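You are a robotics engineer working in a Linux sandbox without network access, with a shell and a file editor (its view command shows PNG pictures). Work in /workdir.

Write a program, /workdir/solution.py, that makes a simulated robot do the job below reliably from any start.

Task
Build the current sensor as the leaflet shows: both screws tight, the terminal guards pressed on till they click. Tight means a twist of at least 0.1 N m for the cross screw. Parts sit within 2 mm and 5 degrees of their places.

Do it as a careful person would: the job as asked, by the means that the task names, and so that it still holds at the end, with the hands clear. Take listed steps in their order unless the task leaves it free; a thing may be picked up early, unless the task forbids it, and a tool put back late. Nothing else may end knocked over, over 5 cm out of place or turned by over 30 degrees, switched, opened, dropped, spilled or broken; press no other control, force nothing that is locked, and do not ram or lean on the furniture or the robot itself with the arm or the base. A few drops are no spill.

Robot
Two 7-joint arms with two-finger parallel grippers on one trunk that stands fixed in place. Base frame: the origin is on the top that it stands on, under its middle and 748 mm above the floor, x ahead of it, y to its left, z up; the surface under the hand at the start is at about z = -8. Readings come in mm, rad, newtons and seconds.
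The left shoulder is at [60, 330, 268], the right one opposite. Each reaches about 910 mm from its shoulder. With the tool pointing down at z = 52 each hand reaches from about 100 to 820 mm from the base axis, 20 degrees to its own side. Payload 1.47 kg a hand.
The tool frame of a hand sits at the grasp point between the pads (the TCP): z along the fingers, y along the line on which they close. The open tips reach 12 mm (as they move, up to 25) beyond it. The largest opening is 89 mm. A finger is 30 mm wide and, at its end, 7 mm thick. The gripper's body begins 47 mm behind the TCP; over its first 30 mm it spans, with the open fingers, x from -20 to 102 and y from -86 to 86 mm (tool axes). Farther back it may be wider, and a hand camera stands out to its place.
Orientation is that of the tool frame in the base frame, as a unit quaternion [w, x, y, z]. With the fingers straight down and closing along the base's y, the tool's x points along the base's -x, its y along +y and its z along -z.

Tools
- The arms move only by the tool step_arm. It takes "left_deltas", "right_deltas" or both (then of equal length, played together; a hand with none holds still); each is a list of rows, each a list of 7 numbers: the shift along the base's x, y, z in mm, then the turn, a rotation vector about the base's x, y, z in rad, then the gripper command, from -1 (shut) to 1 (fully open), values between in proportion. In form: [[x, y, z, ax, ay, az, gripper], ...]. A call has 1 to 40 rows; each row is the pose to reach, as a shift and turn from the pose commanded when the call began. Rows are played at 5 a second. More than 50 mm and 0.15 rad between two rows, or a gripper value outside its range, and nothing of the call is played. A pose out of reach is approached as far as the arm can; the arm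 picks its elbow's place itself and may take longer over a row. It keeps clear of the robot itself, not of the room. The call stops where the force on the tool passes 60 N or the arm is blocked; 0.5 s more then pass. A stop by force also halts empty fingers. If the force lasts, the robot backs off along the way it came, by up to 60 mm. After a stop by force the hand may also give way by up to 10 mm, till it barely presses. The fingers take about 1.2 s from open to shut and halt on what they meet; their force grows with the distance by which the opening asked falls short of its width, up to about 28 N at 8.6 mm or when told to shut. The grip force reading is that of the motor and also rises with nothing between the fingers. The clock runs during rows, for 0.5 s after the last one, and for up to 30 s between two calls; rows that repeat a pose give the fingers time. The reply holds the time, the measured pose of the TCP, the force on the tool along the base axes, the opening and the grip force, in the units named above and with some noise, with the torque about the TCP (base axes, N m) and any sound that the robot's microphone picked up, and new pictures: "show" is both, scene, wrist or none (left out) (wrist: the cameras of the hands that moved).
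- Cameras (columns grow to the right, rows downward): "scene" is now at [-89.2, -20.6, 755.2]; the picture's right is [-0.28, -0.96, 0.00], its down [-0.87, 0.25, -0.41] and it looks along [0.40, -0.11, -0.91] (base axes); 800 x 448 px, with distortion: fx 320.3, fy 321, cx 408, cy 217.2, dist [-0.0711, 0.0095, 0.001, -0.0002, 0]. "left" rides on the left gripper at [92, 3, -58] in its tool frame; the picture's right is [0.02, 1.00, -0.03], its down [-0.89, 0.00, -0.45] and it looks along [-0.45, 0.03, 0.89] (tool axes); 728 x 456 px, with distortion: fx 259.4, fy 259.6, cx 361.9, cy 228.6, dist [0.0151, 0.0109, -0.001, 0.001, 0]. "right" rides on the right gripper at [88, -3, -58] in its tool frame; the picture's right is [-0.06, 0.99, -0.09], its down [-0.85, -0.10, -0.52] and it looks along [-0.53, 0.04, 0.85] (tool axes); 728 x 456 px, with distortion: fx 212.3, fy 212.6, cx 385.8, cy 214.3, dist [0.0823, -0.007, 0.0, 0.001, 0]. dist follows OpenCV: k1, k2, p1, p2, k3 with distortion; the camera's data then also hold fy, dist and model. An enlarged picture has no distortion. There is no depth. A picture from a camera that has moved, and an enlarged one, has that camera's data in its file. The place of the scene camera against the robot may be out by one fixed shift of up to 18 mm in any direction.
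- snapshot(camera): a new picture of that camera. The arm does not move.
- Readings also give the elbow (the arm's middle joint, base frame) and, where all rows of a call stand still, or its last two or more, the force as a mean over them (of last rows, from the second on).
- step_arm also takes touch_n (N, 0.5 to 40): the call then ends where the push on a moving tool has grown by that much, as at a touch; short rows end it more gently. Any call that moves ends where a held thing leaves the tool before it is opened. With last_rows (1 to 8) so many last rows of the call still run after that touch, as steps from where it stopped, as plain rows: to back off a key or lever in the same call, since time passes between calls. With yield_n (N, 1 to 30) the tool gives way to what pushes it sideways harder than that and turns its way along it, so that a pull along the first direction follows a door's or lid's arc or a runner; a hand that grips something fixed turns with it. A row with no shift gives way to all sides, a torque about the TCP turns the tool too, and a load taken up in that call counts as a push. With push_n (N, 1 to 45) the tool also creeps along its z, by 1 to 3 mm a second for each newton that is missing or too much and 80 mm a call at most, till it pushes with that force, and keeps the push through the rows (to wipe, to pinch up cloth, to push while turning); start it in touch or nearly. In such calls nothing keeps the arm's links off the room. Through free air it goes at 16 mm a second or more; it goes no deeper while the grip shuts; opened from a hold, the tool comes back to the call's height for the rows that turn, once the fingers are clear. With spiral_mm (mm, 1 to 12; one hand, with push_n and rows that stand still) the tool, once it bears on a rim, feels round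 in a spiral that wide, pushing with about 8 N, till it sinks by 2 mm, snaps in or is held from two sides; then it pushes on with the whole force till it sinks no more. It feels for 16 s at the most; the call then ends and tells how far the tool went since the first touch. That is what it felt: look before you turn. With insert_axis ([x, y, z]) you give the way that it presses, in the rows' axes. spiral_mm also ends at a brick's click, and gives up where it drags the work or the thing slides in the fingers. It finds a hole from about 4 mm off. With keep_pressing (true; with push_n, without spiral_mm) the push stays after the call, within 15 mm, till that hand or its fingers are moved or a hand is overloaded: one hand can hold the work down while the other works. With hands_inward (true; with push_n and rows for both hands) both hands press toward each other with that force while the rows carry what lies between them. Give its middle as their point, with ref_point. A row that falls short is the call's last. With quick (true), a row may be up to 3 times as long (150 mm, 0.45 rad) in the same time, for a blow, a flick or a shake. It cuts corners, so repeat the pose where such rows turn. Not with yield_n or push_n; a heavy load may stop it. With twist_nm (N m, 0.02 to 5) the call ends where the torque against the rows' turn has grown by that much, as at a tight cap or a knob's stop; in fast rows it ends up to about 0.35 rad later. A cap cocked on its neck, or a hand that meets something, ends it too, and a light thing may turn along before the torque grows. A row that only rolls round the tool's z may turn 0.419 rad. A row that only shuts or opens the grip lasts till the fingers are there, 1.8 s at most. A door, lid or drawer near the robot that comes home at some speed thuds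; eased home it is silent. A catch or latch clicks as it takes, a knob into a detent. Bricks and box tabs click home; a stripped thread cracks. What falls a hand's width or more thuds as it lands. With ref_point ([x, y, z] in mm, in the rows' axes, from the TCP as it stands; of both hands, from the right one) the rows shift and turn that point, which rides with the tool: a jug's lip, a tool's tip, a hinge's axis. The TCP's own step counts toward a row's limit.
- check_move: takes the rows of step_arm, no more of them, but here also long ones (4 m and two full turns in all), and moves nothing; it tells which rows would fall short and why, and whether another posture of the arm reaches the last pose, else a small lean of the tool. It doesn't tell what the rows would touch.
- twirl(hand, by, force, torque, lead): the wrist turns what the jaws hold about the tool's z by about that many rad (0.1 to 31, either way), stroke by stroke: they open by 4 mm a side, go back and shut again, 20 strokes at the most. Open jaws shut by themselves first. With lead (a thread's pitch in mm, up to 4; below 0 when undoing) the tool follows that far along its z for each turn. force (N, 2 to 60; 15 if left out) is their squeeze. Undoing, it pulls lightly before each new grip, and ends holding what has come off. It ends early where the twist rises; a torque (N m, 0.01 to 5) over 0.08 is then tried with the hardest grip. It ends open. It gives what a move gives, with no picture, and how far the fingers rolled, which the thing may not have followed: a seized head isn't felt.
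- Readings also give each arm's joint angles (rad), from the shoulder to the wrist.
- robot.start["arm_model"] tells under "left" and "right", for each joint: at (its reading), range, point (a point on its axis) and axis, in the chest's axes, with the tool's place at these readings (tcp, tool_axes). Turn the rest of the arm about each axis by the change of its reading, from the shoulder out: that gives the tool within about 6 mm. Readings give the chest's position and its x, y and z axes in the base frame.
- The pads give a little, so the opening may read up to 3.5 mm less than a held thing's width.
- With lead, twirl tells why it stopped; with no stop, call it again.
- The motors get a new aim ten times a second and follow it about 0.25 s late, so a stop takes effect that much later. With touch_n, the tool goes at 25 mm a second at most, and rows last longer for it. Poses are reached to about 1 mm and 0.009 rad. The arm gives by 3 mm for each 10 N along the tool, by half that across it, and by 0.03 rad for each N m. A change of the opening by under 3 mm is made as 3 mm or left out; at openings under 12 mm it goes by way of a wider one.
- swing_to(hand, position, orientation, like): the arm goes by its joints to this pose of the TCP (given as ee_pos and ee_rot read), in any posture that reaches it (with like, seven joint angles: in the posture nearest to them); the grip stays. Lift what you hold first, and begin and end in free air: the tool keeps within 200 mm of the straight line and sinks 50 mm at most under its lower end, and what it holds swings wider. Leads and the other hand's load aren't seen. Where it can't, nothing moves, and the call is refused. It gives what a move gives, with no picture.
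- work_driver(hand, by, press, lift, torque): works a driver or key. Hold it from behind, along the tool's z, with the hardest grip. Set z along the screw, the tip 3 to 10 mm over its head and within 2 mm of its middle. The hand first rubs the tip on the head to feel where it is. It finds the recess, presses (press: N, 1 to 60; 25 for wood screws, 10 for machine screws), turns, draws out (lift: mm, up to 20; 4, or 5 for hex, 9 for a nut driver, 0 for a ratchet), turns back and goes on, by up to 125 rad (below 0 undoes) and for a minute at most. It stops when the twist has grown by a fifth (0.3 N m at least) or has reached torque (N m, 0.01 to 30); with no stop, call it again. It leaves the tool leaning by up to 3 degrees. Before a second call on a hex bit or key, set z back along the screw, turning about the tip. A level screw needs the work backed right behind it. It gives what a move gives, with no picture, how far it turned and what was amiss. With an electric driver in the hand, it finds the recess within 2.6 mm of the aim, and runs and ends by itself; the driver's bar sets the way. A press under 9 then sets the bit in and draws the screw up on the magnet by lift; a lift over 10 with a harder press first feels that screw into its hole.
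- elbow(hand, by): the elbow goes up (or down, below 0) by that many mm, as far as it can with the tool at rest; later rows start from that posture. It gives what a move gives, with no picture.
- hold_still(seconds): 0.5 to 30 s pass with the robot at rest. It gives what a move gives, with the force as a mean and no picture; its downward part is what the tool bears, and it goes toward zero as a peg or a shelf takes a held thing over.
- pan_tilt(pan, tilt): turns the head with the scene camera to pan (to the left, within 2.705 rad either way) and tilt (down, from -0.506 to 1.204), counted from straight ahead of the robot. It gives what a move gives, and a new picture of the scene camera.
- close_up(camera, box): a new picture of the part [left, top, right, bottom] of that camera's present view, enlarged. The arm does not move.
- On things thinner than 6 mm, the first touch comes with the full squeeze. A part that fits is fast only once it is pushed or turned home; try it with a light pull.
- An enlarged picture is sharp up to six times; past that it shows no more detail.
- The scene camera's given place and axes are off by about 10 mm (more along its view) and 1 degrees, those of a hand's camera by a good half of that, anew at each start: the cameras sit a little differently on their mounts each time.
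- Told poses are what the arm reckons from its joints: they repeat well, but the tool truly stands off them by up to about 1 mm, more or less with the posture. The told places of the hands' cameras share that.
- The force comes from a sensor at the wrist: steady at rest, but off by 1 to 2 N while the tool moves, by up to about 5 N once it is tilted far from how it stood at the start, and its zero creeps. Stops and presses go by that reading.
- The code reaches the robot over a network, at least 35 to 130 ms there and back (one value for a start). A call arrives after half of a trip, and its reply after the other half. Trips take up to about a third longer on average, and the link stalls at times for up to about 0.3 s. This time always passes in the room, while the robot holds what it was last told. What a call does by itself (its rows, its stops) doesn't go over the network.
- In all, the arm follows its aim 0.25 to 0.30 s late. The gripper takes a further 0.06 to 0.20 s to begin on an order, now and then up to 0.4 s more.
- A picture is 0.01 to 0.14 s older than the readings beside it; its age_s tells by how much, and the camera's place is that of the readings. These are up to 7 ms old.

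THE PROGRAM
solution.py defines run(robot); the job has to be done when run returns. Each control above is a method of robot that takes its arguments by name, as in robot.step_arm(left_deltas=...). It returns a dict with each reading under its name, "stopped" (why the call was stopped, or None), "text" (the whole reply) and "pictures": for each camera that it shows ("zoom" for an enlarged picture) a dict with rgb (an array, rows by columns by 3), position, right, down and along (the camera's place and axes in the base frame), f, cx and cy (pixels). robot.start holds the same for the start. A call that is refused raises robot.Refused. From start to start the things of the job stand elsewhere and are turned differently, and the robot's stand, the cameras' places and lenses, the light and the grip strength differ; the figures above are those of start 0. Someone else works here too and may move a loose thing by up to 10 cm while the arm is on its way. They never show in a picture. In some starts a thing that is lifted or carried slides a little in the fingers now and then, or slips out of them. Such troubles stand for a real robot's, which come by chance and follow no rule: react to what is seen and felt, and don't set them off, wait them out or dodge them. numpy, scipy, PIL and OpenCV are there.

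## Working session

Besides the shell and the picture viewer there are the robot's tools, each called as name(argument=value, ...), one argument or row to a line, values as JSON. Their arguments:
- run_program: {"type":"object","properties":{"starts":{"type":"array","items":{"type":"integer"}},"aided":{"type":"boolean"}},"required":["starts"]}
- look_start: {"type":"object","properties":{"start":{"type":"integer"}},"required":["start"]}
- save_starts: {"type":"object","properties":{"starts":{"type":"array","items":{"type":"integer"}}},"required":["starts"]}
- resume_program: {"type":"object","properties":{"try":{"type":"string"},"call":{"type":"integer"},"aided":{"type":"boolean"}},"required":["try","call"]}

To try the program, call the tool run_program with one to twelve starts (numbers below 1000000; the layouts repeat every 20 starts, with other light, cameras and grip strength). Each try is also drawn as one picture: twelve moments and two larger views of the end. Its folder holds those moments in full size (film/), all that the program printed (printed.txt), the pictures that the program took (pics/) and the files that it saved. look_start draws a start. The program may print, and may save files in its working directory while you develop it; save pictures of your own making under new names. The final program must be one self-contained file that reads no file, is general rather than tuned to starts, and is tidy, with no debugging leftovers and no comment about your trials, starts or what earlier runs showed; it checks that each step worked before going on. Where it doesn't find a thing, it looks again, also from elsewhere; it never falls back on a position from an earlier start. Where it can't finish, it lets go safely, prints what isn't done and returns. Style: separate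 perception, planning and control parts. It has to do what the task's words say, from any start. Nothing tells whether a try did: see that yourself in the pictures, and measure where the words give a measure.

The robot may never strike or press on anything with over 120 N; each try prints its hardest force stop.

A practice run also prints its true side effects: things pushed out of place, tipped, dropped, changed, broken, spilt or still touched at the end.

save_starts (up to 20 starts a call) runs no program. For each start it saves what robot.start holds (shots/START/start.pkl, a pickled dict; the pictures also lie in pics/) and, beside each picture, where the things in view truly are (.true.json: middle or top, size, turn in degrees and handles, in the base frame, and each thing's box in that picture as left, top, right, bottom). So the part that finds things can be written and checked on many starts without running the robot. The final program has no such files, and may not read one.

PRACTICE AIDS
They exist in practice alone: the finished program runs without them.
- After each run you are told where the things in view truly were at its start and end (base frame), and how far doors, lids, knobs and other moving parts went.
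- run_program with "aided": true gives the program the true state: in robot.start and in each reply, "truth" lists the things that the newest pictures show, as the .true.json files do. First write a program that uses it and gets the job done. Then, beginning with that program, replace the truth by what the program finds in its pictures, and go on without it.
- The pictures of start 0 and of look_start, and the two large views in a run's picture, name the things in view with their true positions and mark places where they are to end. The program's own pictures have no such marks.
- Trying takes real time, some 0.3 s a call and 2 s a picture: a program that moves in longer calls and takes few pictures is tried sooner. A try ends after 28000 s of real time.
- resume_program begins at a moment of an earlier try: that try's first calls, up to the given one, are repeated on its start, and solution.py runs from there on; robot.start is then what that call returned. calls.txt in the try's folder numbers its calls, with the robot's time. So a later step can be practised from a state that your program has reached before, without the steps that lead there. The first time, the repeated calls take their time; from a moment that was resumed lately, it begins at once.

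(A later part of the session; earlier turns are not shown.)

```bash
cd /workdir && cat src/17_kinds.py src/18_world.py src/20_picture.py
```

```text
NONE = (0, 0)
HALF_TURN = turn(np.pi * EZ)


class Kind:
    """A kind of thing: its model, how it looks from above and how it may lie.

    A pattern lists frames round one middle: colour, weight, outer half sizes and inner half sizes.
    A rest is a height and a turn; odd rests are those of a thing that has tumbled.
    """

    def __init__(self, name, count, shape, pattern, rests=((0, (0, 0, 0)),), odd_rests=(), same=(HALF_TURN,), sized=True):
        self.name, self.count, self.shape, self.pattern, self.sized = name, count, shape, pattern, sized
        self.rests, self.odd_rests = rests, odd_rests
        self.colour = pattern[0][0]
        self.symmetries = [np.eye(4), *same]
        self.rest = turn(rests[0][1])
        self.small = np.ptp(shape.bounds, axis=0).max() < 40


def rack_kind(name, half_span, half_length, height):
    rails = (half_span + 4, half_length), (half_span - 4, 99)
    pattern = (("light", 1.2, *rails), ("light", -0.6, (half_span - 8, half_length), (99, 8)),
               ("light", -0.6, (half_span + 18, half_length + 14), (half_span + 10, half_length + 6)))
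    return Kind(name, 1, rack_shape(half_span, half_length, height), pattern, sized=False)


SCREW_LEAN = 1.32
ON_OTHER_FACES = [(0, k * QUARTER * EX) for k in (1, 2)] + [(0, QUARTER * EY)]
CORE = Kind("core", 3, core_shape(),
            (("other", 1, (11, 8), NONE), ("other", -0.7, (31, 28), (23, 20)), ("blue", -1, (11, 8), NONE),
             ("warm", -1, (11, 8), NONE), ("light", -0.35, (11, 8), NONE)), odd_rests=ON_OTHER_FACES)
BAR = Kind("bar", 3, bar_shape(), (("warm", 1, (47, 5), NONE), ("warm", -0.6, (60, 15), (53, 10))),
           [(0, 0 * EY), (12, 0 * EY), (0, 0.13 * EY), (0, -0.13 * EY), (0, 0.21 * EY), (0, -0.21 * EY)],
           [(0, k * angle * EX) for k in SIGNS for angle in (0.6, 0.95)] + [(0, QUARTER * EX)],
           (HALF_TURN, turn(np.pi * EX), turn(np.pi * EY)))
BLOCK = Kind("sensing block", 3, block_shape(), (("blue", 1.1, (11, 9), NONE), ("blue", -1, (27, 25), (20, 18))),
             odd_rests=ON_OTHER_FACES)
BOARD = Kind("board", 1, board_shape(), (("laminate", 1.2, (60, 19), NONE), ("laminate", -1, (71, 29), (65, 23))),
             [(0, 0 * EY), (4, 0 * EY), (10, 0 * EY)] + [(0, k * v) for k in SIGNS for v in (0.1 * EY, 0.17 * EX)],
             same=())
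HOOD = Kind("hood", 1, hood_shape(), (("light", 1, (78, 24), NONE), ("light", -0.9, (100, 46), (92, 38))), same=())
SCREW = Kind("screw", 2, screw_shape(),
             (("other", 1.1, (4, 4), NONE), ("other", -0.8, (16, 16), (11, 11)), ("blue", -1, (4, 4), NONE),
              ("warm", -1, (4, 4), NONE)), [(0, SCREW_LEAN * EY)], [(0, np.pi * EY)], same=())
GUARD = Kind("terminal guard", 2, guard_shape(), (("warm", 1, (52, 6), NONE), ("warm", -0.6, (66, 19), (59, 13))),
             odd_rests=[(0, k * 0.11 * EY) for k in SIGNS] + [(10, 0 * EY)])
DRIVER = Kind("screwdriver", 1, driver_shape().scaled(0.99),
              (("dark", 0.5, (28, 11), NONE), ("warm", 0.7, (50, 8), (34, 99)), ("warm", -1, (25, 11), NONE)),
              [(0, QUARTER * EY)], same=())
HOLDER = Kind("screw holder", 1, holder_shape(), (("light", 1, (32, 12), NONE), ("light", -1.5, (47, 27), (40, 20))),
              sized=False)
KINDS = (rack_kind("bar rack", 28.1, 62.2, 12.0), rack_kind("board rack", 45.1, 20.0, 10.0), HOLDER, DRIVER,
         HOOD, BOARD, GUARD, BAR, BLOCK, CORE, SCREW)
FIXTURE_PATTERN = (("dark", 0.3, (78, 46), NONE), ("blue", -0.4, (78, 46), NONE), ("light", 0.25, (96, 62), (88, 54)),
                   ("dark", -0.2, (96, 62), (88, 54)), ("blue", 0.45, (111, 60), (98, 60)),
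                   ("blue", -0.3, (125, 80), (114, 72)))
CERTAIN, SURE, LIKELY, ODD_REST_DOUBT = 0.68, 0.55, 0.33, 0.12


class Thing:
    """A thing on the table: its kind, its model and the pose in which it was last seen."""

    def __init__(self, kind, shape, T, trust=1.0):
        self.kind, self.shape, self.pose, self.trust = kind, shape, T, trust
        self.seat = None
        self.tight = False

    @property
    def centre(self):
        return apply(self.pose, np.mean(self.shape.bounds, 0))

    @property
    def radius(self):
        return norm(np.diff(self.shape.bounds, axis=0)) / 2

    @property
    def screen(self):
        return self.shape, self.pose


def box_distance(points, low, high):
    outside = np.maximum(np.subtract(low, points), points - high)
    return np.linalg.norm(np.maximum(outside, 0), axis=-1) + np.minimum(outside.max(-1), 0)


def post_distance(points, x, y, radius, top):
    return np.maximum(np.hypot(points[..., 0] - x, points[..., 1] - y) - radius, points[..., 2] - top)


def mast_distance(points):
    """How far points are from the mast that bears the scene camera, with its foot and bracket."""
    lean = -0.14 * np.maximum(points[..., 2] - 100, 0)
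    return np.min([post_distance(points, 0, 0, 50, 38), post_distance(points, 0, 0, 37, 100),
                   box_distance(points, (-105, -21, 80), (75, 21, 107)), post_distance(points, lean, 0, 28, 900),
                   np.linalg.norm(points - (-110, 0, 760), axis=-1) - 90], 0)


def column_distance(points, sides=SIGNS):
    """How far points are from the columns on which the arms stand."""
    return np.min([[post_distance(points, 60, 330 * k, 52, 330), post_distance(points, 60, 330 * k, 64, 25),
                    post_distance(points, -5, 330 * k, 45, 70),
                    box_distance(points, (-30, 330 * k - 66, -20), (137, 330 * k + 66, 0))] for k in sides], (0, 1))


class Backdrop:
    """The leaflet, the bins and the shelves behind the fixture, as a field of distances in the fixture's frame."""

    STEP, NEAREST, SHELVES = 10.0, 130.0, 430.0
    X, Y, Z = np.arange(-750, 751, STEP), np.arange(-100, 451, STEP), np.arange(-10, 401, STEP)

    def __init__(self, front=165.0, bins=False):
        """For each x, front tells at which y the table ends being free, and bins whether a bin stands there."""
        depth = self.Y - np.broadcast_to(front, self.X.shape)[:, None]
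        heights = np.where(np.reshape(bins, (-1, 1)), 100, np.minimum(1.5 * depth, 290))
        heights = np.where(self.Y >= self.SHELVES, 1e3, np.where(depth < 0, -99, heights))
        self.field = ndimage.distance_transform_edt(self.Z > heights[..., None], self.STEP) - 3

    def distance(self, points):
        cells = (np.reshape(points, (-1, 3)) - (self.X[0], self.Y[0], self.Z[0])) / self.STEP
        return ndimage.map_coordinates(self.field, cells.T, order=1, mode="nearest").reshape(np.shape(points)[:-1])


class World:
    """What is known about the table and the things on it."""

    def __init__(self):
        self.table = -5.0
        self.scale = 1.0
        self.fixture, self.base = Thing(None, fixture_shape(), np.eye(4)), Thing(None, base_shape(), np.eye(4))
        self.things = [self.fixture, self.base]
        self.backdrop = Backdrop()
        self.base_home = self.driver_home = None
        self.surveyed = False
        self.empty_spots = []

    def resize(self, scale):
        self.base.shape = self.base.shape.scaled(scale / self.scale)
        self.scale = scale

    def shape(self, kind):
        return kind.shape.scaled(self.scale if kind.sized else 1.0)

    def loose(self, kind):
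        return [thing for thing in self.things if thing.kind is kind and thing.seat is None]

    def fitted(self, kind=None):
        return [thing for thing in self.things if thing.seat is not None and kind in (None, thing.kind)]

    def forget(self, thing):
        self.things.remove(thing)
        self.surveyed = False

    def take_note(self, found):
        """Adds things that were found; of each kind the likeliest stay."""
        found = [t for t in found if all(t.kind is not kind or norm((t.centre - spot)[:2]) > 12
                                         for kind, spot in self.empty_spots)]
        for kind in KINDS:
            known = [t for t in self.loose(kind) if all(norm(t.centre - f.centre) > 14 for f in found if f.kind is kind)]
            ranked = sorted(known + [t for t in found if t.kind is kind], key=lambda t: -t.trust)
            self.things = [t for t in self.things if t not in self.loose(kind)]
            self.things += ranked[:kind.count - len(self.fitted(kind))]

    def on_fixture(self, point):
        return (np.abs(apply(inverse(self.fixture.pose), point)) < self.fixture.shape.bounds[1])[:2].all()

    def near(self, point, reach, skip=()):
        return [t for t in self.things if t not in skip and norm(t.centre - point) < reach + t.radius]

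    def move_base(self, T):
        self.base.pose = T
        for thing in self.fitted():
            thing.pose = T @ thing.seat

    def backdrop_distance(self, points):
        return self.backdrop.distance(apply(inverse(self.fixture.pose), points))

    def is_open(self, point):
        """Whether a part could lie at this point of the table."""
        point = np.append(point[:2], self.table)
        free = min(mast_distance(point), column_distance(point), self.backdrop_distance(point), point[0] + 40)
        return free > 3 and abs(apply(inverse(self.fixture.pose), point)[0]) < 620

    def room_distance(self, points):
        """How far points are from the table top and from all that is tall, but for the arms."""
        return np.min([points[..., 2] - self.table, mast_distance(points), self.backdrop_distance(points)], 0)

    def distance(self, points, skip=()):
        """How far points are from the room, the arms' columns and the boxes round the things."""
        found = np.minimum(self.room_distance(points), column_distance(points))
        low = points[..., 2] < self.table + 130
        for thing in self.things:
            if thing not in skip and low.any():
                local = apply(inverse(thing.pose), points[low])
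                found[low] = np.minimum(found[low], box_distance(local, *thing.shape.bounds))
        return found
# ----------------------------------------------------------------------------------------------
# Perception: pictures and the fit of edge models to them
# ----------------------------------------------------------------------------------------------

class Picture:
    """A picture with its lens and the pose of its camera."""

    DIRECTIONS = 8

    def __init__(self, data, camera, name):
        self.rgb = data["rgb"]
        self.camera = camera
        self.name = name
        self.focal = np.array([data["f"], data.get("fy", data["f"])], float)
        self.centre = np.array([data["cx"], data["cy"]], float)
        self.dist = np.array(data.get("dist", np.zeros(5)), float)
        self.size = np.array(self.rgb.shape[1::-1])
        self.screens, self.balls = [], np.zeros((0, 4))
        self._cache = {}

    @property
    def eye(self):
        return self.camera[:3, 3]

    def pixels(self, local):
        """Pixels of points given in the camera's frame; points out of sight land far outside."""
        depth = local[..., 2:]
        p = local[..., :2] / np.maximum(depth, 1e-3)
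        if self.dist.any():
            k1, k2, p1, p2, k3 = self.dist
            x, y = p[..., :1], p[..., 1:]
            r2 = np.minimum(x * x + y * y, 5.0)
            p = p * (1 + r2 * (k1 + r2 * (k2 + r2 * k3))) + (r2 < 5) * np.concatenate(
                [2 * p1 * x * y + p2 * (r2 + 2 * x * x), p1 * (r2 + 2 * y * y) + 2 * p2 * x * y], -1)
        return np.where(depth > 1, np.clip(p * self.focal + self.centre, -1e4, 1e4), -1e4)

    def project(self, points):
        return self.pixels(apply(inverse(self.camera), points))

    def contains(self, pixels, margin=0):
        return ((pixels >= margin) & (pixels <= self.size - 1 - margin)).all(-1)

    def rays(self, pixels):
        p = (np.asarray(pixels, float) - self.centre) / self.focal
        if self.dist.any():
            p = cv2.undistortPoints(p.reshape(-1, 1, 2), np.eye(3), self.dist).reshape(p.shape)
        return unit(np.concatenate([p, np.ones_like(p[..., :1])], -1)) @ self.camera[:3, :3].T

    def at_height(self, pixels, z):
        rays = self.rays(pixels)
        return self.eye + rays * (z - self.eye[2]) / np.minimum(rays[..., 2:], -1e-3)

    def density(self, point):
        """Pixels for each mm at that point."""
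        return self.focal[0] / max(apply(inverse(self.camera), point)[2], 20.0)

    def spread(self, point, length):
        """A length at that point in pixels, rounded to one of a few steps."""
        return min((2, 3, 4, 6, 9, 13), key=lambda n: abs(n - length * self.density(point)))

    def colours(self, points, image=None):
        return lookup(self.rgb if image is None else image, self.project(points))

    def tones(self, blur):
        """The picture on a scale on which edges between dark faces count, too."""
        key = ("tones", blur)
        if key not in self._cache:
            smooth = cv2.GaussianBlur(self.rgb.astype(np.float32), (0, 0), blur)
            self._cache[key] = smooth
        return self._cache[key]

    def edge_maps(self, spread):
        """For each direction of a normal, how clearly an edge runs within spread pixels (0 to 1)."""
        key = ("edges", spread)
        if key not in self._cache:
            tones = self.tones(1.0)
            level = np.sqrt(tones.mean(2) + 20) / 12
            gx, gy = (cv2.Sobel(tones, cv2.CV_32F, *d, scale=1 / 8) for d in ((1, 0), (0, 1)))
            xx, yy, xy = (gx * gx).sum(2), (gy * gy).sum(2), (gx * gy).sum(2)
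            power = (xx + yy) / level ** 2
            strength = power / (power + 25 + 6 * np.median(power[::4, ::4]))
            angle = np.arctan2(2 * xy, xx - yy)
            disc = cv2.getStructuringElement(cv2.MORPH_ELLIPSE, (spread // 2 * 2 + 1,) * 2)
            maps = []
            for k in range(self.DIRECTIONS):
                match = np.maximum(np.cos(angle - np.float32(2 * np.pi * k / self.DIRECTIONS)), 0) ** 3
                maps.append(cv2.GaussianBlur(cv2.dilate(strength * match, disc), (0, 0), 0.3 + spread / 2))
            self._cache[key] = np.stack(maps)
        return self._cache[key]

    def cropped(self, points, margin):
        """The part of the picture round these points."""
        pixels, rim = self.project(points), margin * self.density(np.mean(points, 0))
        low = np.clip(pixels.min(0) - rim, 0, self.size - 16).astype(int)
        high = np.clip(pixels.max(0) + rim, low + 16, self.size).astype(int)
        (f, fy), (cx, cy) = self.focal, self.centre - low
        data = dict(rgb=self.rgb[low[1]:high[1], low[0]:high[0]], f=f, fy=fy, cx=cx, cy=cy, dist=self.dist)
        part = Picture(data, self.camera, self.name)
        part.screens = self.screens
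        return part


def pieced(tiles, whole):
    """Joins enlarged pictures taken from one place, each as bright as it is in the whole view."""
    f = np.median([t.focal[0] for t in tiles])
    low = np.floor(np.min([-t.centre / t.focal * f for t in tiles], 0))
    size = np.ceil(np.max([(t.size - t.centre) / t.focal * f for t in tiles], 0) - low).astype(int)
    rgb = np.zeros((size[1], size[0], 3), np.uint8)
    for t in tiles:
        ratio = f / t.focal
        warp = np.column_stack([np.diag(ratio), -t.centre * ratio - low])
        probes = np.array(list(itertools.product(np.linspace(0.05, 0.95, 20), repeat=2))) * t.size
        gain = np.median((whole.colours(t.eye + 1e3 * t.rays(probes)) + 1.0) / (lookup(t.rgb, probes) + 1.0), 0)
        evened = np.clip(t.rgb * gain.astype(np.float32), 1, 255).astype(np.uint8)
        cv2.warpAffine(evened, warp, size.tolist(), rgb, cv2.INTER_LINEAR, cv2.BORDER_TRANSPARENT)
    joined = Picture(dict(rgb=rgb, f=f, cx=-low[0], cy=-low[1]), whole.camera, whole.name)
    joined.screens, joined.balls = whole.screens, whole.balls
    return joined


def lookup(image, pixels):
    """The image's values at these pixels, interpolated."""
    flat = np.asarray(pixels, np.float32).reshape(-1, 2)
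    padded = np.zeros((len(flat) // 1024 + 1, 1024, 2), np.float32)
    padded.reshape(-1, 2)[:len(flat)] = flat
    values = cv2.remap(image, padded, None, cv2.INTER_LINEAR, borderMode=cv2.BORDER_REPLICATE)
    return values.reshape(-1, *image.shape[2:])[:len(flat)].reshape(*np.shape(pixels)[:-1], *image.shape[2:])


def unscreened(picture, points, screens=()):
    """Which points the camera sees past the hands and past the screens, given as (shape, pose)."""
    seen = picture.contains(picture.project(points), 3)
    for shape, T in [*picture.screens, *screens]:
        back = inverse(T)
        seen[seen] = ~shape.hides(apply(back, points[seen]), apply(back, picture.eye), shape.fringe)
    return seen


def visible_edges(picture, shape, T, screens=()):
    """The edge samples of a shape at pose T that the picture shows: their places and pixel normals."""
    eye = apply(inverse(T), picture.eye)
    points, tangents = shape.edges(eye)
    seen = ~shape.hides(points, eye, -0.06)
    seen[seen] = unscreened(picture, apply(T, points[seen]), screens)
    seen &= np.abs((unit(points - eye) * tangents).sum(1)) < 0.96
    points, tangents = points[seen], tangents[seen]
    along = unit(picture.project(apply(T, points + 0.1 * tangents)) - picture.project(apply(T, points)))
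    return points, along @ np.array([[0.0, 1.0], [-1.0, 0.0]])


def edge_candidates(picture, pixels, normals, reach, count=4):
    """The clearest colour steps along each normal: their offsets in pixels and their clarity (0 to 1)."""
    step = max(reach / 20, 0.5)
    blur = 0.7 if step < 0.8 else 1.0 if step < 1.6 else 2.0
    offsets = np.arange(-np.ceil(reach / step) - 2, np.ceil(reach / step) + 3) * step
    across = np.stack([-normals[:, 1], normals[:, 0]], 1)
    line = pixels[:, None] + offsets[:, None] * normals[:, None]
    profile = np.mean([lookup(picture.tones(blur), line + k * across[:, None]) for k in (-1.5, 0, 1.5)], 0)
    slope = np.linalg.norm(profile[:, 2:] - profile[:, :-2], axis=2) / (2 * step)
    before, here, after = slope[:, :-2], slope[:, 1:-1], slope[:, 2:]
    contrast = here * np.hypot(blur, 0.8) / np.sqrt(profile[:, 2:-2].mean(2) + 20)
    peaks = np.where((here > before) & (here >= after) & picture.contains(line[:, 2:-2], 1), contrast, 0)
    exact = offsets[2:-2] + step * np.clip(0.5 * (before - after) / np.minimum(before - 2 * here + after, -1e-6), -1, 1)
    best = np.argsort(-peaks, 1)[:, :count]
    peaks = np.take_along_axis(peaks, best, 1)
    clarity = peaks ** 2 / (peaks ** 2 + 0.4 ** 2) * np.sqrt(peaks / (peaks[:, :1] + 1e-9))
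    return np.take_along_axis(exact, best, 1), np.where(peaks > 0.12, clarity, 0)


class Sighting:
    """The edge samples of one shape in one picture, each with the colour steps found near it."""

    def __init__(self, picture, shape, T, reach, screens=()):
        self.picture = picture
        self.points, self.normals = visible_edges(picture, shape, T, screens)
        self.density = picture.density(apply(T, self.points.mean(0) if len(self.points) else np.zeros(3)))
        self.pixels = picture.project(apply(T, self.points))
        self.offsets, self.clarity = edge_candidates(picture, self.pixels, self.normals,
                                                     max(reach * self.density, 2.5))

    def moved(self, local):
        """How far the samples lie from where they were, along their normals, in pixels."""
        return ((self.picture.pixels(local) - self.pixels) * self.normals).sum(1)

    def match(self, moved, tolerance):
        """For each sample the way to the likeliest colour step in pixels, and the trust in it."""
        gaps = self.offsets - moved[:, None]
        trust = self.clarity * np.exp(-0.5 * (gaps / max(tolerance * self.density, 0.8)) ** 2)
        best = trust.argmax(1)[:, None]
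        return np.take_along_axis(gaps, best, 1)[:, 0], np.take_along_axis(trust, best, 1)[:, 0]


def settle(sightings, model, x, sigma, tolerance):
    """Gauss-Newton steps on x (prior: 0, give or take sigma); model(x) gives each sighting's camera points."""
    moved = [s.moved(p) for s, p in zip(sightings, model(x))]
    free = np.flatnonzero(sigma > 0)
    columns = []
    for i in free:
        nudge = np.eye(len(x))[i] * sigma[i] * 1e-3
        columns.append(np.concatenate([s.moved(p) - m for s, p, m in zip(sightings, model(x + nudge), moved)]) * 1e3)
    J = np.stack(columns, 1)
    cuts = np.cumsum([len(m) for m in moved])[:-1]
    start, change = x[free] / sigma[free], np.zeros(len(free))
    for width in tolerance * np.array([1.6, 1.3, 1.0, 1.0]):
        gaps, weights = [], []
        for s, m, d in zip(sightings, moved, np.split(J @ change, cuts)):
            gap, trust = s.match(m + d, width)
            gaps.append(gap)
            weights.append(trust / (1 + (max(width, 0.2) * s.density) ** 2))
        weighted = J.T * np.concatenate(weights)
        information = weighted @ J + np.eye(len(free))
        change += np.linalg.solve(information, weighted @ np.concatenate(gaps) - start - change)
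    x, doubt = x.copy(), np.zeros(len(x))
    x[free] += change * sigma[free]
    doubt[free] = np.sqrt(np.diag(np.linalg.inv(information))) * sigma[free]
    return x, doubt


def nudged(T, x):
    """Pose T shifted by x[:3] and turned by x[3:6], in its own axes."""
    return T @ pose(x[:3], rot(x[3:6]))


class Fit:
    """A pose found in pictures, with the share of the model's edges that they confirm."""

    def __init__(self, T, support, doubt):
        self.pose, self.support, self.doubt = T, support, doubt


def support(sightings, points, tolerance):
    """The share of the edges that the pictures confirm; edges of rare directions count for more."""
    trust = np.concatenate([s.match(s.moved(p), tolerance)[1] for s, p in zip(sightings, points)])
    bins = []
    for k, s in enumerate(sightings):
        directions = (s.normals @ (1, 1j)) ** 2
        bins.append(4 * k + np.round(np.angle(directions * directions.sum().conjugate()) / QUARTER).astype(int) % 4)
    bins = np.concatenate(bins)
    weights = (np.bincount(bins)[bins] + 8.0) ** -0.5
    return float(trust @ weights / max(weights.sum(), 4))


def fit_pose(pictures, shape, prior, sigma, reach=2.0, screens=(), frame=None):
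    """Refines a pose; sigma tells how far it may be off along and about the axes of frame (else: of the base)."""
    frame = pose(apply(prior, shape.bounds.mean(0))) if frame is None else frame
    inside, x = inverse(frame) @ prior, np.zeros(6)
    while True:
        sightings = [Sighting(p, shape, nudged(frame, x) @ inside, reach, screens) for p in pictures]

        def model(x):
            return [apply(inverse(s.picture.camera) @ nudged(frame, x) @ inside, s.points) for s in sightings]

        x, doubt = settle(sightings, model, x, np.asarray(sigma, float), reach / 3)
        if reach <= 0.6:
            break
        reach = max(reach * 0.55, 0.6)
    return Fit(nudged(frame, x) @ inside, support(sightings, model(x), shape.roughness), doubt)


def best_shift(picture, shape, T, reach, screens=(), spread=2):
    """Slides the shape's edges over the picture: the best score and the pose, at the same height, that gives it."""
    points, normals = visible_edges(picture, shape, T, screens)
    origin = picture.project(T[:3, 3])
    if len(points) < 12:
        return 0.0, T
    thin = len(points) // 250 + 1
    pixels = np.round(picture.project(apply(T, points[::thin]))).astype(int)
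    bins = np.round(np.arctan2(normals[::thin, 1], normals[::thin, 0]) / np.pi * Picture.DIRECTIONS).astype(int)
    n = int(np.ceil(reach * picture.density(T[:3, 3]) / spread))
    steps = np.arange(-n, n + 1) * spread
    columns = np.clip(pixels[:, :1] + steps, 0, picture.size[0] - 1)
    rows = np.clip(pixels[:, 1:] + steps, 0, picture.size[1] - 1)
    maps = picture.edge_maps(spread)
    scores = maps[bins[:, None, None] % Picture.DIRECTIONS, rows[:, :, None], columns[:, None, :]].mean(0)
    row, column = np.unravel_index(scores.argmax(), scores.shape)
    return float(scores.max()), pose(picture.at_height(origin + (steps[column], steps[row]), T[2, 3]), T[:3, :3])
```

```bash
cd /workdir && cat src/22_colour.py src/26_recognise.py src/28_track.py src/40_kinematics.py
```

```text
# ----------------------------------------------------------------------------------------------
# Perception: finding things by their colour and outline
# ----------------------------------------------------------------------------------------------

def ramp(values, low, high):
    return np.clip((values - low) / (high - low), 0, 1)


class PlanView:
    """A picture laid out on a level plane, with a map (0 to 1) for each kind of colour."""

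    def __init__(self, picture, low, high, z, step):
        self.picture, self.z, self.step = picture, z, step
        xs, ys = (np.arange(a, b, step) for a, b in zip(low, high))
        self.points = np.stack([*np.meshgrid(xs, ys), np.full((len(ys), len(xs)), z)], -1)
        pixels = picture.project(self.points)
        self.rgb = lookup(cv2.blur(picture.rgb, (3, 3)), pixels).astype(np.float32)
        self.shown = picture.contains(pixels) & self.rgb.any(2)
        r, g, b = np.moveaxis(self.rgb, 2, 0)
        greenness = (g - r) / (g + r + 20)
        self.mat = self.mat_colour(self.shown & (greenness > 0.1) & (g > 0.85 * b))
        mat_r, mat_g, _ = np.moveaxis(self.mat, 2, 0)
        green = ramp(greenness * (mat_g + mat_r + 20) / np.maximum(mat_g - mat_r, 5), 0.35, 0.75)
        blue = ramp((b - g) / (b + g + 20), 0.06, 0.2) * ramp((b - r) / (b + r + 20), 0.1, 0.25)
        warm = ramp((r - b) / (r + b + 20), 0.14, 0.28) * ramp((r - g) / (r + g + 20), 0.0, 0.04)
        grey = (1 - green) * (1 - blue) * (1 - warm)
        ratios = np.log((self.rgb + 12) / (self.mat + 12))
        tint = np.hypot(ratios[..., 0] - ratios[..., 1], ratios[..., 2] - ratios[..., 1])
        value = self.rgb.max(2) / mat_g
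        maps = dict(blue=blue, warm=warm, grey=grey, light=grey * ramp(value, 0.65, 0.95),
                    dark=ramp(value, 0.8, 0.55) * (1 - blue) * (1 - warm),
                    other=ramp(np.hypot(tint, 0.6 * ratios[..., 1]), 0.1, 0.28))
        maps["laminate"] = maps["other"] * ramp(greenness, 0.05, 0.12) * (1 - blue) * ramp(value, 1.2, 1.0)
        self.maps = {name: (values * self.shown).astype(np.float32) for name, values in maps.items()}

    def mat_colour(self, greenish):
        """The colour that the bare mat has at each place, with its shadows and its sheen."""
        typical = np.median(self.rgb[greenish], 0) if greenish.any() else np.array([60, 150, 110], np.float32)
        ratios = np.log((self.rgb + 12) / (typical + 12))
        bare = greenish & (np.abs(ratios[..., 2] - ratios[..., 1]) < 0.14) & (ratios[..., 1] > -0.9)
        size = np.maximum(np.array(bare.shape[::-1]) * self.step // 8, 2).astype(int).tolist()
        sums = cv2.resize(np.dstack([self.rgb, np.ones_like(bare)]) * bare[..., None], size, interpolation=cv2.INTER_AREA)
        sums = cv2.GaussianBlur(sums, (0, 0), 3.5) + 0.01 * np.append(typical, 1)
        return cv2.resize((sums[..., :3] / sums[..., 3:]).astype(np.float32), bare.shape[::-1])

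    def blank(self, *things):
        """Takes what these things cover out of the colour maps."""
        for thing in things:
            for corners in thing.shape.corners:
                rays = apply(thing.pose, corners) - self.picture.eye
                shadow = self.picture.eye + rays * (self.z - self.picture.eye[2]) / np.minimum(rays[:, 2:], -1)
                cells = cv2.convexHull(np.round((shadow - self.points[0, 0])[:, :2] / self.step).astype(np.int32))
                for values in self.maps.values():
                    cv2.fillConvexPoly(values, cells, 0)

    def matches(self, pattern, yaws, scale=1.0):
        """For each place the best score of the pattern, and its yaw."""
        n = int(max(np.hypot(*outer) for _, _, outer, _ in pattern) * scale / self.step) + 1
        xs, ys = np.meshgrid(*[np.arange(-n, n + 1) * self.step / scale] * 2)
        best, best_yaw = np.full(self.shown.shape, -9.0), np.zeros(self.shown.shape)
        for yaw in yaws:
            u, v = np.abs(xs * np.cos(yaw) + ys * np.sin(yaw)), np.abs(ys * np.cos(yaw) - xs * np.sin(yaw))
            kernels = {}
            for colour, weight, *sizes in pattern:
                outer, inner = (ramp(np.minimum(a - u, b - v) / self.step, -0.5, 0.5) * (a > 0) for a, b in sizes)
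                frame = np.maximum(outer - inner, 0)
                kernels[colour] = kernels.get(colour, 0) + weight * frame / frame.sum()
            score = sum(cv2.filter2D(self.maps[c], -1, k, borderType=cv2.BORDER_CONSTANT) for c, k in kernels.items())
            best_yaw[score > best] = yaw
            best = np.maximum(best, score)
        return best, best_yaw

    def peaks(self, pattern, yaws, scale, least, apart, count):
        """The best places of a pattern, as scores and poses."""
        score, yaw = self.matches(pattern, yaws, scale)
        tops = (score == ndimage.maximum_filter(score, int(2 * apart / self.step) | 1)) & (score > least)
        cells = sorted(map(tuple, np.argwhere(tops)), key=lambda cell: -score[cell])[:count]
        return [(float(score[cell]), pose(self.points[cell], rot(EZ * yaw[cell]))) for cell in cells]
def pattern_middle(kind, shape):
    return (0, 0, 52) if kind is DRIVER else shape.bounds.mean(0)


def resting_pose(kind, shape, rest, place, yaw):
    """The pose of a thing that lies in this way at a place on the table."""
    height, spin = rest
    T = pose(rotation=rot(EZ * yaw) @ rot(spin))
    corners = apply(T, np.vstack(shape.corners))
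    middle = apply(T, pattern_middle(kind, shape))
    return shifted(T, place - (middle[0], middle[1], corners[:, 2].min() - height))


def swivelled(picture, shape, T, angle, reach, blur):
    """The best match of a shape that may be turned by up to this angle about the vertical and shifted by reach."""
    middle = pose(apply(T, shape.bounds.mean(0)))
    return max((best_shift(picture, shape, middle @ turn(spin * EZ) @ inverse(middle) @ T, reach,
                           spread=picture.spread(T[:3, 3], blur)) for spin in np.linspace(-angle, angle, 5)), key=first)


def best_fit(pictures, kind, world, pixel, yaw, rests, screens, reach):
    """Tries the ways in which a thing could lie at a pixel of the first picture."""
    shape, picture = world.shape(kind), pictures[0]
    period = np.pi if len(kind.symmetries) > 1 and rests is kind.rests else 2 * np.pi
    stride = np.pi / 12 if kind.small else 0.05
    if kind.small:
        yaws = yaw + np.arange(0, period, stride)
    else:
        yaws = [yaw + flip + spin for flip in np.arange(0, period, np.pi) for spin in (-stride, 0, stride)]
    spread = picture.spread(picture.at_height(pixel, world.table), 1.3)
    guesses = []
    for rest, angle in itertools.product(rests, yaws):
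        T = resting_pose(kind, shape, rest, world.table * EZ, angle)
        place = picture.at_height(pixel, apply(T, shape.bounds.mean(0))[2])
        guesses.append(best_shift(picture, shape, shifted(T, place * (1, 1, 0)), reach, spread=spread))
    guesses = [swivelled(picture, shape, T, 0.4 * stride, 2, 0.5) for _, T in best_of(guesses, 5)]
    free = len(rests) > 1
    sigma = (4, 4, 3 if free else 1, *[0.05 if free else 0.01] * 2, 0.2)
    return max((fit_pose(pictures, shape, T, sigma, 1.5 if kind.small else 2.5, screens) for _, T in best_of(guesses, 3)),
               key=lambda fit: fit.support)


def examine(pictures, kind, world, spot, others, reach=8):
    """The thing of this kind that best explains the pictures at a spot (a pose on the table)."""
    shape = world.shape(kind)
    radius = norm(np.ptp(shape.bounds, axis=0)) / 2
    crops = [p.cropped(spot[None, :3, 3], (1.6 if kind is DRIVER else 1.1) * radius + reach + 8) for p in pictures]
    screens = [t.screen for t in others if norm(t.centre - spot[:3, 3]) < t.radius + radius
               and (t.kind is None or kind.small and not t.kind.small)]
    pixel = crops[0].project(spot[:3, 3])
    fit = best_fit(crops, kind, world, pixel, heading(spot), kind.rests, screens, reach)
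    thing = Thing(kind, shape, fit.pose, fit.support)
    if thing.trust < CERTAIN and kind.odd_rests:
        fit = best_fit(crops, kind, world, pixel, heading(spot), kind.odd_rests, screens, reach)
        if fit.support - ODD_REST_DOUBT > thing.trust:
            thing = Thing(kind, shape, fit.pose, fit.support - ODD_REST_DOUBT)
    return thing


def in_sight(picture, point):
    """Whether the camera sees a point past the hands, the arms and the mast."""
    ray = np.linspace(point, picture.eye, 40)[1:-8]
    gaps = cdist(ray, picture.balls[:, :3]) - picture.balls[:, 3]
    free = min(gaps.min(initial=1), mast_distance(ray[ray[:, 2] < 500]).min(initial=1), column_distance(ray).min())
    return free > 0 and unscreened(picture, point[None])[0] and picture.colours(point).any()


def share_in_view(picture, thing):
    points = apply(thing.pose, thing.shape.points[::3])
    return np.mean(unscreened(picture, points) & picture.colours(points).any(1))


def covered(points, thing, eye):
    """The share of the points that lie within the thing's outline as seen from eye."""
    back = inverse(thing.pose)
    return thing.shape.hides(apply(back, eye + 2 * (points - eye)), apply(back, eye), 1.5).mean()


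def without_doubles(things, eye):
    """Of things that claim the same patch of a picture, keeps the likelier."""
    kept = []
    for thing in sorted(things, key=lambda t: t.trust + 0.1 * (not t.kind.small), reverse=True):
        rivals = [t for t in kept if thing.trust < CERTAIN or t.kind.colour == thing.kind.colour]
        if all(covered(apply(thing.pose, thing.shape.points[::3]), t, eye) < 0.55 for t in rivals):
            kept.append(thing)
    return kept


def recognise(view, world, kinds=KINDS):
    """The loose things that a plan view shows."""
    picture, found = view.picture, []
    view.blank(world.fixture, world.base, *world.fitted())
    for kind in kinds:
        yaws = np.arange(0, np.pi, np.pi / (2 if kind.small else 36))
        tries = 3 * kind.count + 2
        for score, spot in view.peaks(kind.pattern, yaws, world.scale if kind.sized else 1.0, 0.35, 10, 60):
            point = spot[None, :3, 3]
            sure = [t for t in found if t.trust > (SURE if t.kind.colour != kind.colour or t.kind is kind else CERTAIN)]
            taken = any(covered(point, t, picture.eye) for t in sure if kind.small or t.kind.colour == kind.colour)
            if tries and not taken and world.is_open(point[0]) and in_sight(picture, point[0]):
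                tries -= 1
                thing = examine([picture], kind, world, spot, [world.fixture, world.base, *sure])
                thing.note = score, thing.trust  # DEV
                thing.trust *= min(score + 0.35, 1) * min(share_in_view(picture, thing) + 0.2, 1)
                found.append(thing)
    return without_doubles([thing for thing in found if thing.trust > LIKELY], picture.eye)


def find_backdrop(view, world):
    """Makes out where the bare mat ends behind the fixture."""
    ys = Backdrop.Y[Backdrop.Y >= Backdrop.NEAREST]
    points = apply(world.fixture.pose, np.reshape(box_corners(Backdrop.X, ys, [-PLATE_THICKNESS]), (-1, len(ys), 3)))
    cells = (view.picture.at_height(view.picture.project(points), view.z) - view.points[0, 0])[..., :2] / view.step
    inside = ((cells > 0) & (cells < view.shown.shape[::-1])).all(-1)
    taken = (lookup(np.where(view.shown, view.maps["other"], 1), cells) > 0.5) | ~inside
    taken = np.pad(ndimage.binary_fill_holes(taken), ((0, 0), (0, 9)), constant_values=True)
    bulky = ndimage.binary_dilation(ndimage.binary_opening(taken, np.ones((8, 8))), iterations=4, mask=taken)
    first_cell = bulky.argmax(1)
    blue = np.pad(lookup(view.maps["blue"], cells), ((0, 0), (0, 20)))
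    bins = np.take_along_axis(blue, first_cell[:, None] + np.arange(6), 1).mean(1) > 0.3
    return Backdrop(ys[0] + (first_cell - 0.5) * Backdrop.STEP, bins)
def screens_round(world, thing):
    return [t.screen for t in world.near(thing.centre, thing.radius + 25, [thing])]


def find_again(picture, thing, world, reach):
    """Looks for a resting thing within reach of its last pose, turned as it was."""
    crop = picture.cropped(apply(thing.pose, thing.shape.box), reach + 6)
    _, T = best_shift(crop, thing.shape, thing.pose, reach, spread=crop.spread(thing.centre, 1.3))
    _, T = swivelled(crop, thing.shape, T, 1.5 / thing.radius, 2, 0.5)
    lean = 0.04 if tilt(thing.pose) > 0.03 or len(thing.kind.rests) > 1 else 0.005
    return fit_pose([crop], thing.shape, T, (4, 4, 50 * lean, lean, lean, 0.1), 1.5 if thing.kind.small else 2.5)


def settle_on_table(pictures, thing, world, known_as):
    """The exact pose of a resting thing; it counts as lying flat on the table unless the pictures tell otherwise."""
    screens = screens_round(world, known_as)
    fits = [fit_pose(pictures, thing.shape, thing.pose, (3, 3, 3, 0.08, 0.08, 0.1), 1.5, screens)]
    T = levelled(thing.kind, thing.shape, fits[0].pose, world.table)
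    shift, spin = difference(fits[0].pose, T)
    if norm(shift) < 2.5 and norm(spin) * thing.radius < 2.5:
        fits.append(fit_pose(pictures, thing.shape, T, (3, 3, 0.3, 0, 0, 0.1), 1.1, screens))
    log('settle', [(round(f.support, 2), f.pose[:3, 3] - world.table * EZ, np.degrees([tilt(f.pose), heading(f.pose)])) for f in fits])  # DEV
    return fits[-1] if fits[-1].support > fits[0].support - 0.05 else fits[0]


def levelled(kind, shape, T, table):
    """The nearest pose in which the thing lies flat on the table."""
    ups = AXES
    if kind is SCREW:
        ups = [-EZ, np.cos(SCREW_LEAN) * EZ + np.sin(SCREW_LEAN) * unit(T[2, :3] * (1, 1, 0))]
    up = T[:3, :3] @ max(ups, key=lambda v: v @ T[2, :3])
    middle = pose(apply(T, shape.bounds.mean(0)))
    T = middle @ turn(unit(np.cross(up, EZ)) * np.arccos(min(up[2], 1))) @ inverse(middle) @ T
    return shifted(T, EZ * (table - apply(T, np.vstack(shape.corners))[:, 2].min()))


def find_askew(picture, thing, world):
    """Looks for a part that lies on the sensor, near its seat but higher, turned or tipped."""
    random, middle = np.random.default_rng(0), pose(thing.centre)
    crop = picture.cropped(apply(thing.pose, thing.shape.box), 20)
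    guesses = []
    for spread in np.linspace(0, min(10 / thing.radius, 0.8), 500):
        T = shifted(middle @ turn(random.normal(0, spread, 3)) @ inverse(middle) @ thing.pose, random.uniform(0, 10) * EZ)
        guesses.append(best_shift(crop, thing.shape, T, 14, spread=crop.spread(thing.centre, 1.3)))
    return max((fit_pose([crop], thing.shape, T, (3, 3, 4, 0.1, 0.1, 0.1), 2.0, screens_round(world, thing))
                for T in [thing.pose, *(T for _, T in best_of(guesses, 10))]), key=lambda fit: fit.support)


def find_in_hand(picture, thing, tool):
    """The pose of a thing between the pads, where it can slide and swivel."""
    frame = tool @ pose((0, 0, 20))
    spin = 0.1 if thing.kind in (BOARD, SCREW) else 0.01
    snug = (0.1, 0.2, 0.1, 0.003, 0.003, spin) if thing.kind.small else (0.3, 0.3, 0.3, 0.005, 0.01, spin)
    fit = fit_pose([picture], thing.shape, thing.pose, snug, 1.0, frame=frame)
    if fit.support > 0.72:
        return fit
    guesses = []
    for slide, swivel in itertools.product(np.arange(-1, 13), np.arange(-8, 9) * min(0.05, 2 / thing.radius)):
        T = shifted(frame @ turn(swivel * EY) @ inverse(frame) @ thing.pose, -slide * EZ)
        guesses.append((best_shift(picture, thing.shape, T, 0, spread=picture.spread(thing.centre, 1))[0], T))
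    slid = max((fit_pose([picture], thing.shape, T, (0.3, 0.3, 1, 0.005, 0.05, spin), 1.5, frame=frame)
                for _, T in best_of(guesses, 4)), key=lambda f: f.support)
    log('slid?', fit.support, slid.support)  # DEV
    return slid if slid.support > fit.support + 0.07 else fit


def find_base_again(picture, world):
    """The pose of the base, which has some play in the fixture."""
    base, screens = world.base, screens_round(world, world.base)
    fits = [fit_pose([picture], base.shape, base.pose, (2, 2, 1, 0.002, 0.002, 0.02), 1.5, screens)]
    if fits[0].support < 0.5:
        spread = picture.spread(base.centre, 1)
        guesses = [best_shift(picture, base.shape, base.pose @ turn(spin * EZ), 10, screens, spread)
                   for spin in np.linspace(-0.07, 0.07, 9)]
        fits.append(fit_pose([picture], base.shape, max(guesses, key=first)[1], (2, 2, 1, 0.002, 0.002, 0.02), 1.5, screens))
    return max(fits, key=lambda fit: fit.support)


def triangulate(pictures, shape, guess, anchor, reach, screens=()):
    """Finds a round shape that points at anchor, near a guessed point: in one picture, then along that ray in the other."""
    def pointing(point):
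        return pose(point, rot(np.cross(EZ, unit(anchor - point))))

    spreads = [p.spread(guess, 0.6) for p in pictures]
    point = best_shift(pictures[0], shape, pointing(guess), reach, screens, spreads[0])[1][:3, 3]
    ray = unit(point - pictures[0].eye)
    guesses = [pointing(point + ray * (depth + (guess - point) @ ray)) for depth in np.arange(-reach, reach, 0.5)]
    T = max(guesses, key=lambda T: best_shift(pictures[1], shape, T, 0, spread=spreads[1])[0] - 0.01 * norm(T[:3, 3] - guess))
    return fit_pose(pictures, shape, T, (1, 1, 1, 0.02, 0.02, 0), 1.2, screens, pose(T[:3, 3]))


def screw_hole(screw, world):
    return apply(world.base.pose, (*screw.seat[:2, 3], HOOD_TOP * world.scale))


def find_standing_screw(picture, screw, world):
    """Fits a screw that stands in its hole, at whatever height."""
    return max((fit_pose([picture], screw.shape, pose(screw_hole(screw, world) + height * EZ), (0.6, 0.6, 0.6, 0.04, 0.04, 0),
                         1.2, screens_round(world, screw)) for height in range(7)), key=lambda fit: fit.support)


def find_screw(pictures, screw, world, tip):
    """Fits a screw under the screwdriver's tip; also gives the height of its head over the hood."""
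    hole, screens = screw_hole(screw, world), [t.screen for t in world.fitted(HOOD)] + [(tip_shape(), tip)]
    fit = max((triangulate(pictures, screw.shape, hole + height * EZ, hole + 1e4 * EZ, 9, screens)
               for height in (0, 4)), key=lambda f: f.support)
    return fit, fit.pose[2, 3] - hole[2]


def find_tip(pictures, guess, tool, scale):
    """Fits the shaft of the held screwdriver, which may have slid or swivelled between the pads."""
    return triangulate(pictures, tip_shape().scaled(scale), guess, tool[:3, 3], 14)
# ----------------------------------------------------------------------------------------------
# Planning: arm postures and free ways
# ----------------------------------------------------------------------------------------------

class Chain:
    """The kinematics of one arm; all methods work on many postures at once."""

    def __init__(self, reading, side):
        model = reading["arm_model"][side]
        chest = pose(reading["chest position"], np.array(reading["chest axes"]).T)
        self.rest = np.array(model["at"])
        self.low, self.high = np.array(model["range"]).T
        self.points = apply(chest, model["point"])
        self.axes = unit(np.array(model["axis"]) @ chest[:3, :3].T)
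        axes = Rotation.from_matrix(np.array(model["tool_axes"]).T).as_matrix()
        self.tool = chest @ pose(model["tcp"], axes)
        self.shoulder = self.points[0]
        self.crosses = np.array([np.cross(np.eye(3), a) for a in self.axes])

    def forward(self, q):
        """Tool poses, joint points and joint axes."""
        q = np.atleast_2d(q) - self.rest
        R, t = np.tile(np.eye(3), (len(q), 1, 1)), np.zeros((len(q), 3))
        points, axes = [], []
        for i, K in enumerate(self.crosses):
            points.append(R @ self.points[i] + t)
            axes.append(R @ self.axes[i])
            angle = q[:, i, None, None]
            R = R @ (np.eye(3) + np.sin(angle) * K + (1 - np.cos(angle)) * (K @ K))
            t = points[-1] - R @ self.points[i]
        T = np.tile(np.eye(4), (len(q), 1, 1))
        T[:, :3, :3], T[:, :3, 3] = R, t
        return T @ self.tool, np.stack(points, 1), np.stack(axes, 1)

    def solve(self, targets, seeds, rounds=25, margin=0.06):
        """Postures near the seeds for the target poses, and which of them get there."""
        q = np.array(np.atleast_2d(seeds), float)
        low, high = self.low + margin, self.high - margin
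        free = np.ones(q.shape)
        for k in range(rounds + 1):
            T, points, axes = self.forward(q)
            spin = Rotation.from_matrix(targets[..., :3, :3] @ T[:, :3, :3].transpose(0, 2, 1)).as_rotvec()
            error = np.hstack([(targets[..., :3, 3] - T[:, :3, 3]) / 250, spin])
            there = np.abs(error).max(1) < 1e-3
            if k == rounds or there.all():
                return q, there
            J = np.concatenate([np.cross(axes, T[:, None, :3, 3] - points) / 250, axes], 2) * free[..., None]
            step = (J @ np.linalg.solve(J.transpose(0, 2, 1) @ J + 1e-3 * np.eye(6), error[..., None]))[..., 0]
            q += step / np.maximum(np.abs(step).max(1, keepdims=True) / 0.6, 1)
            free = np.where((q < low) | (q > high), 0.05, 1.0)
            q = np.clip(q, low, high)
```

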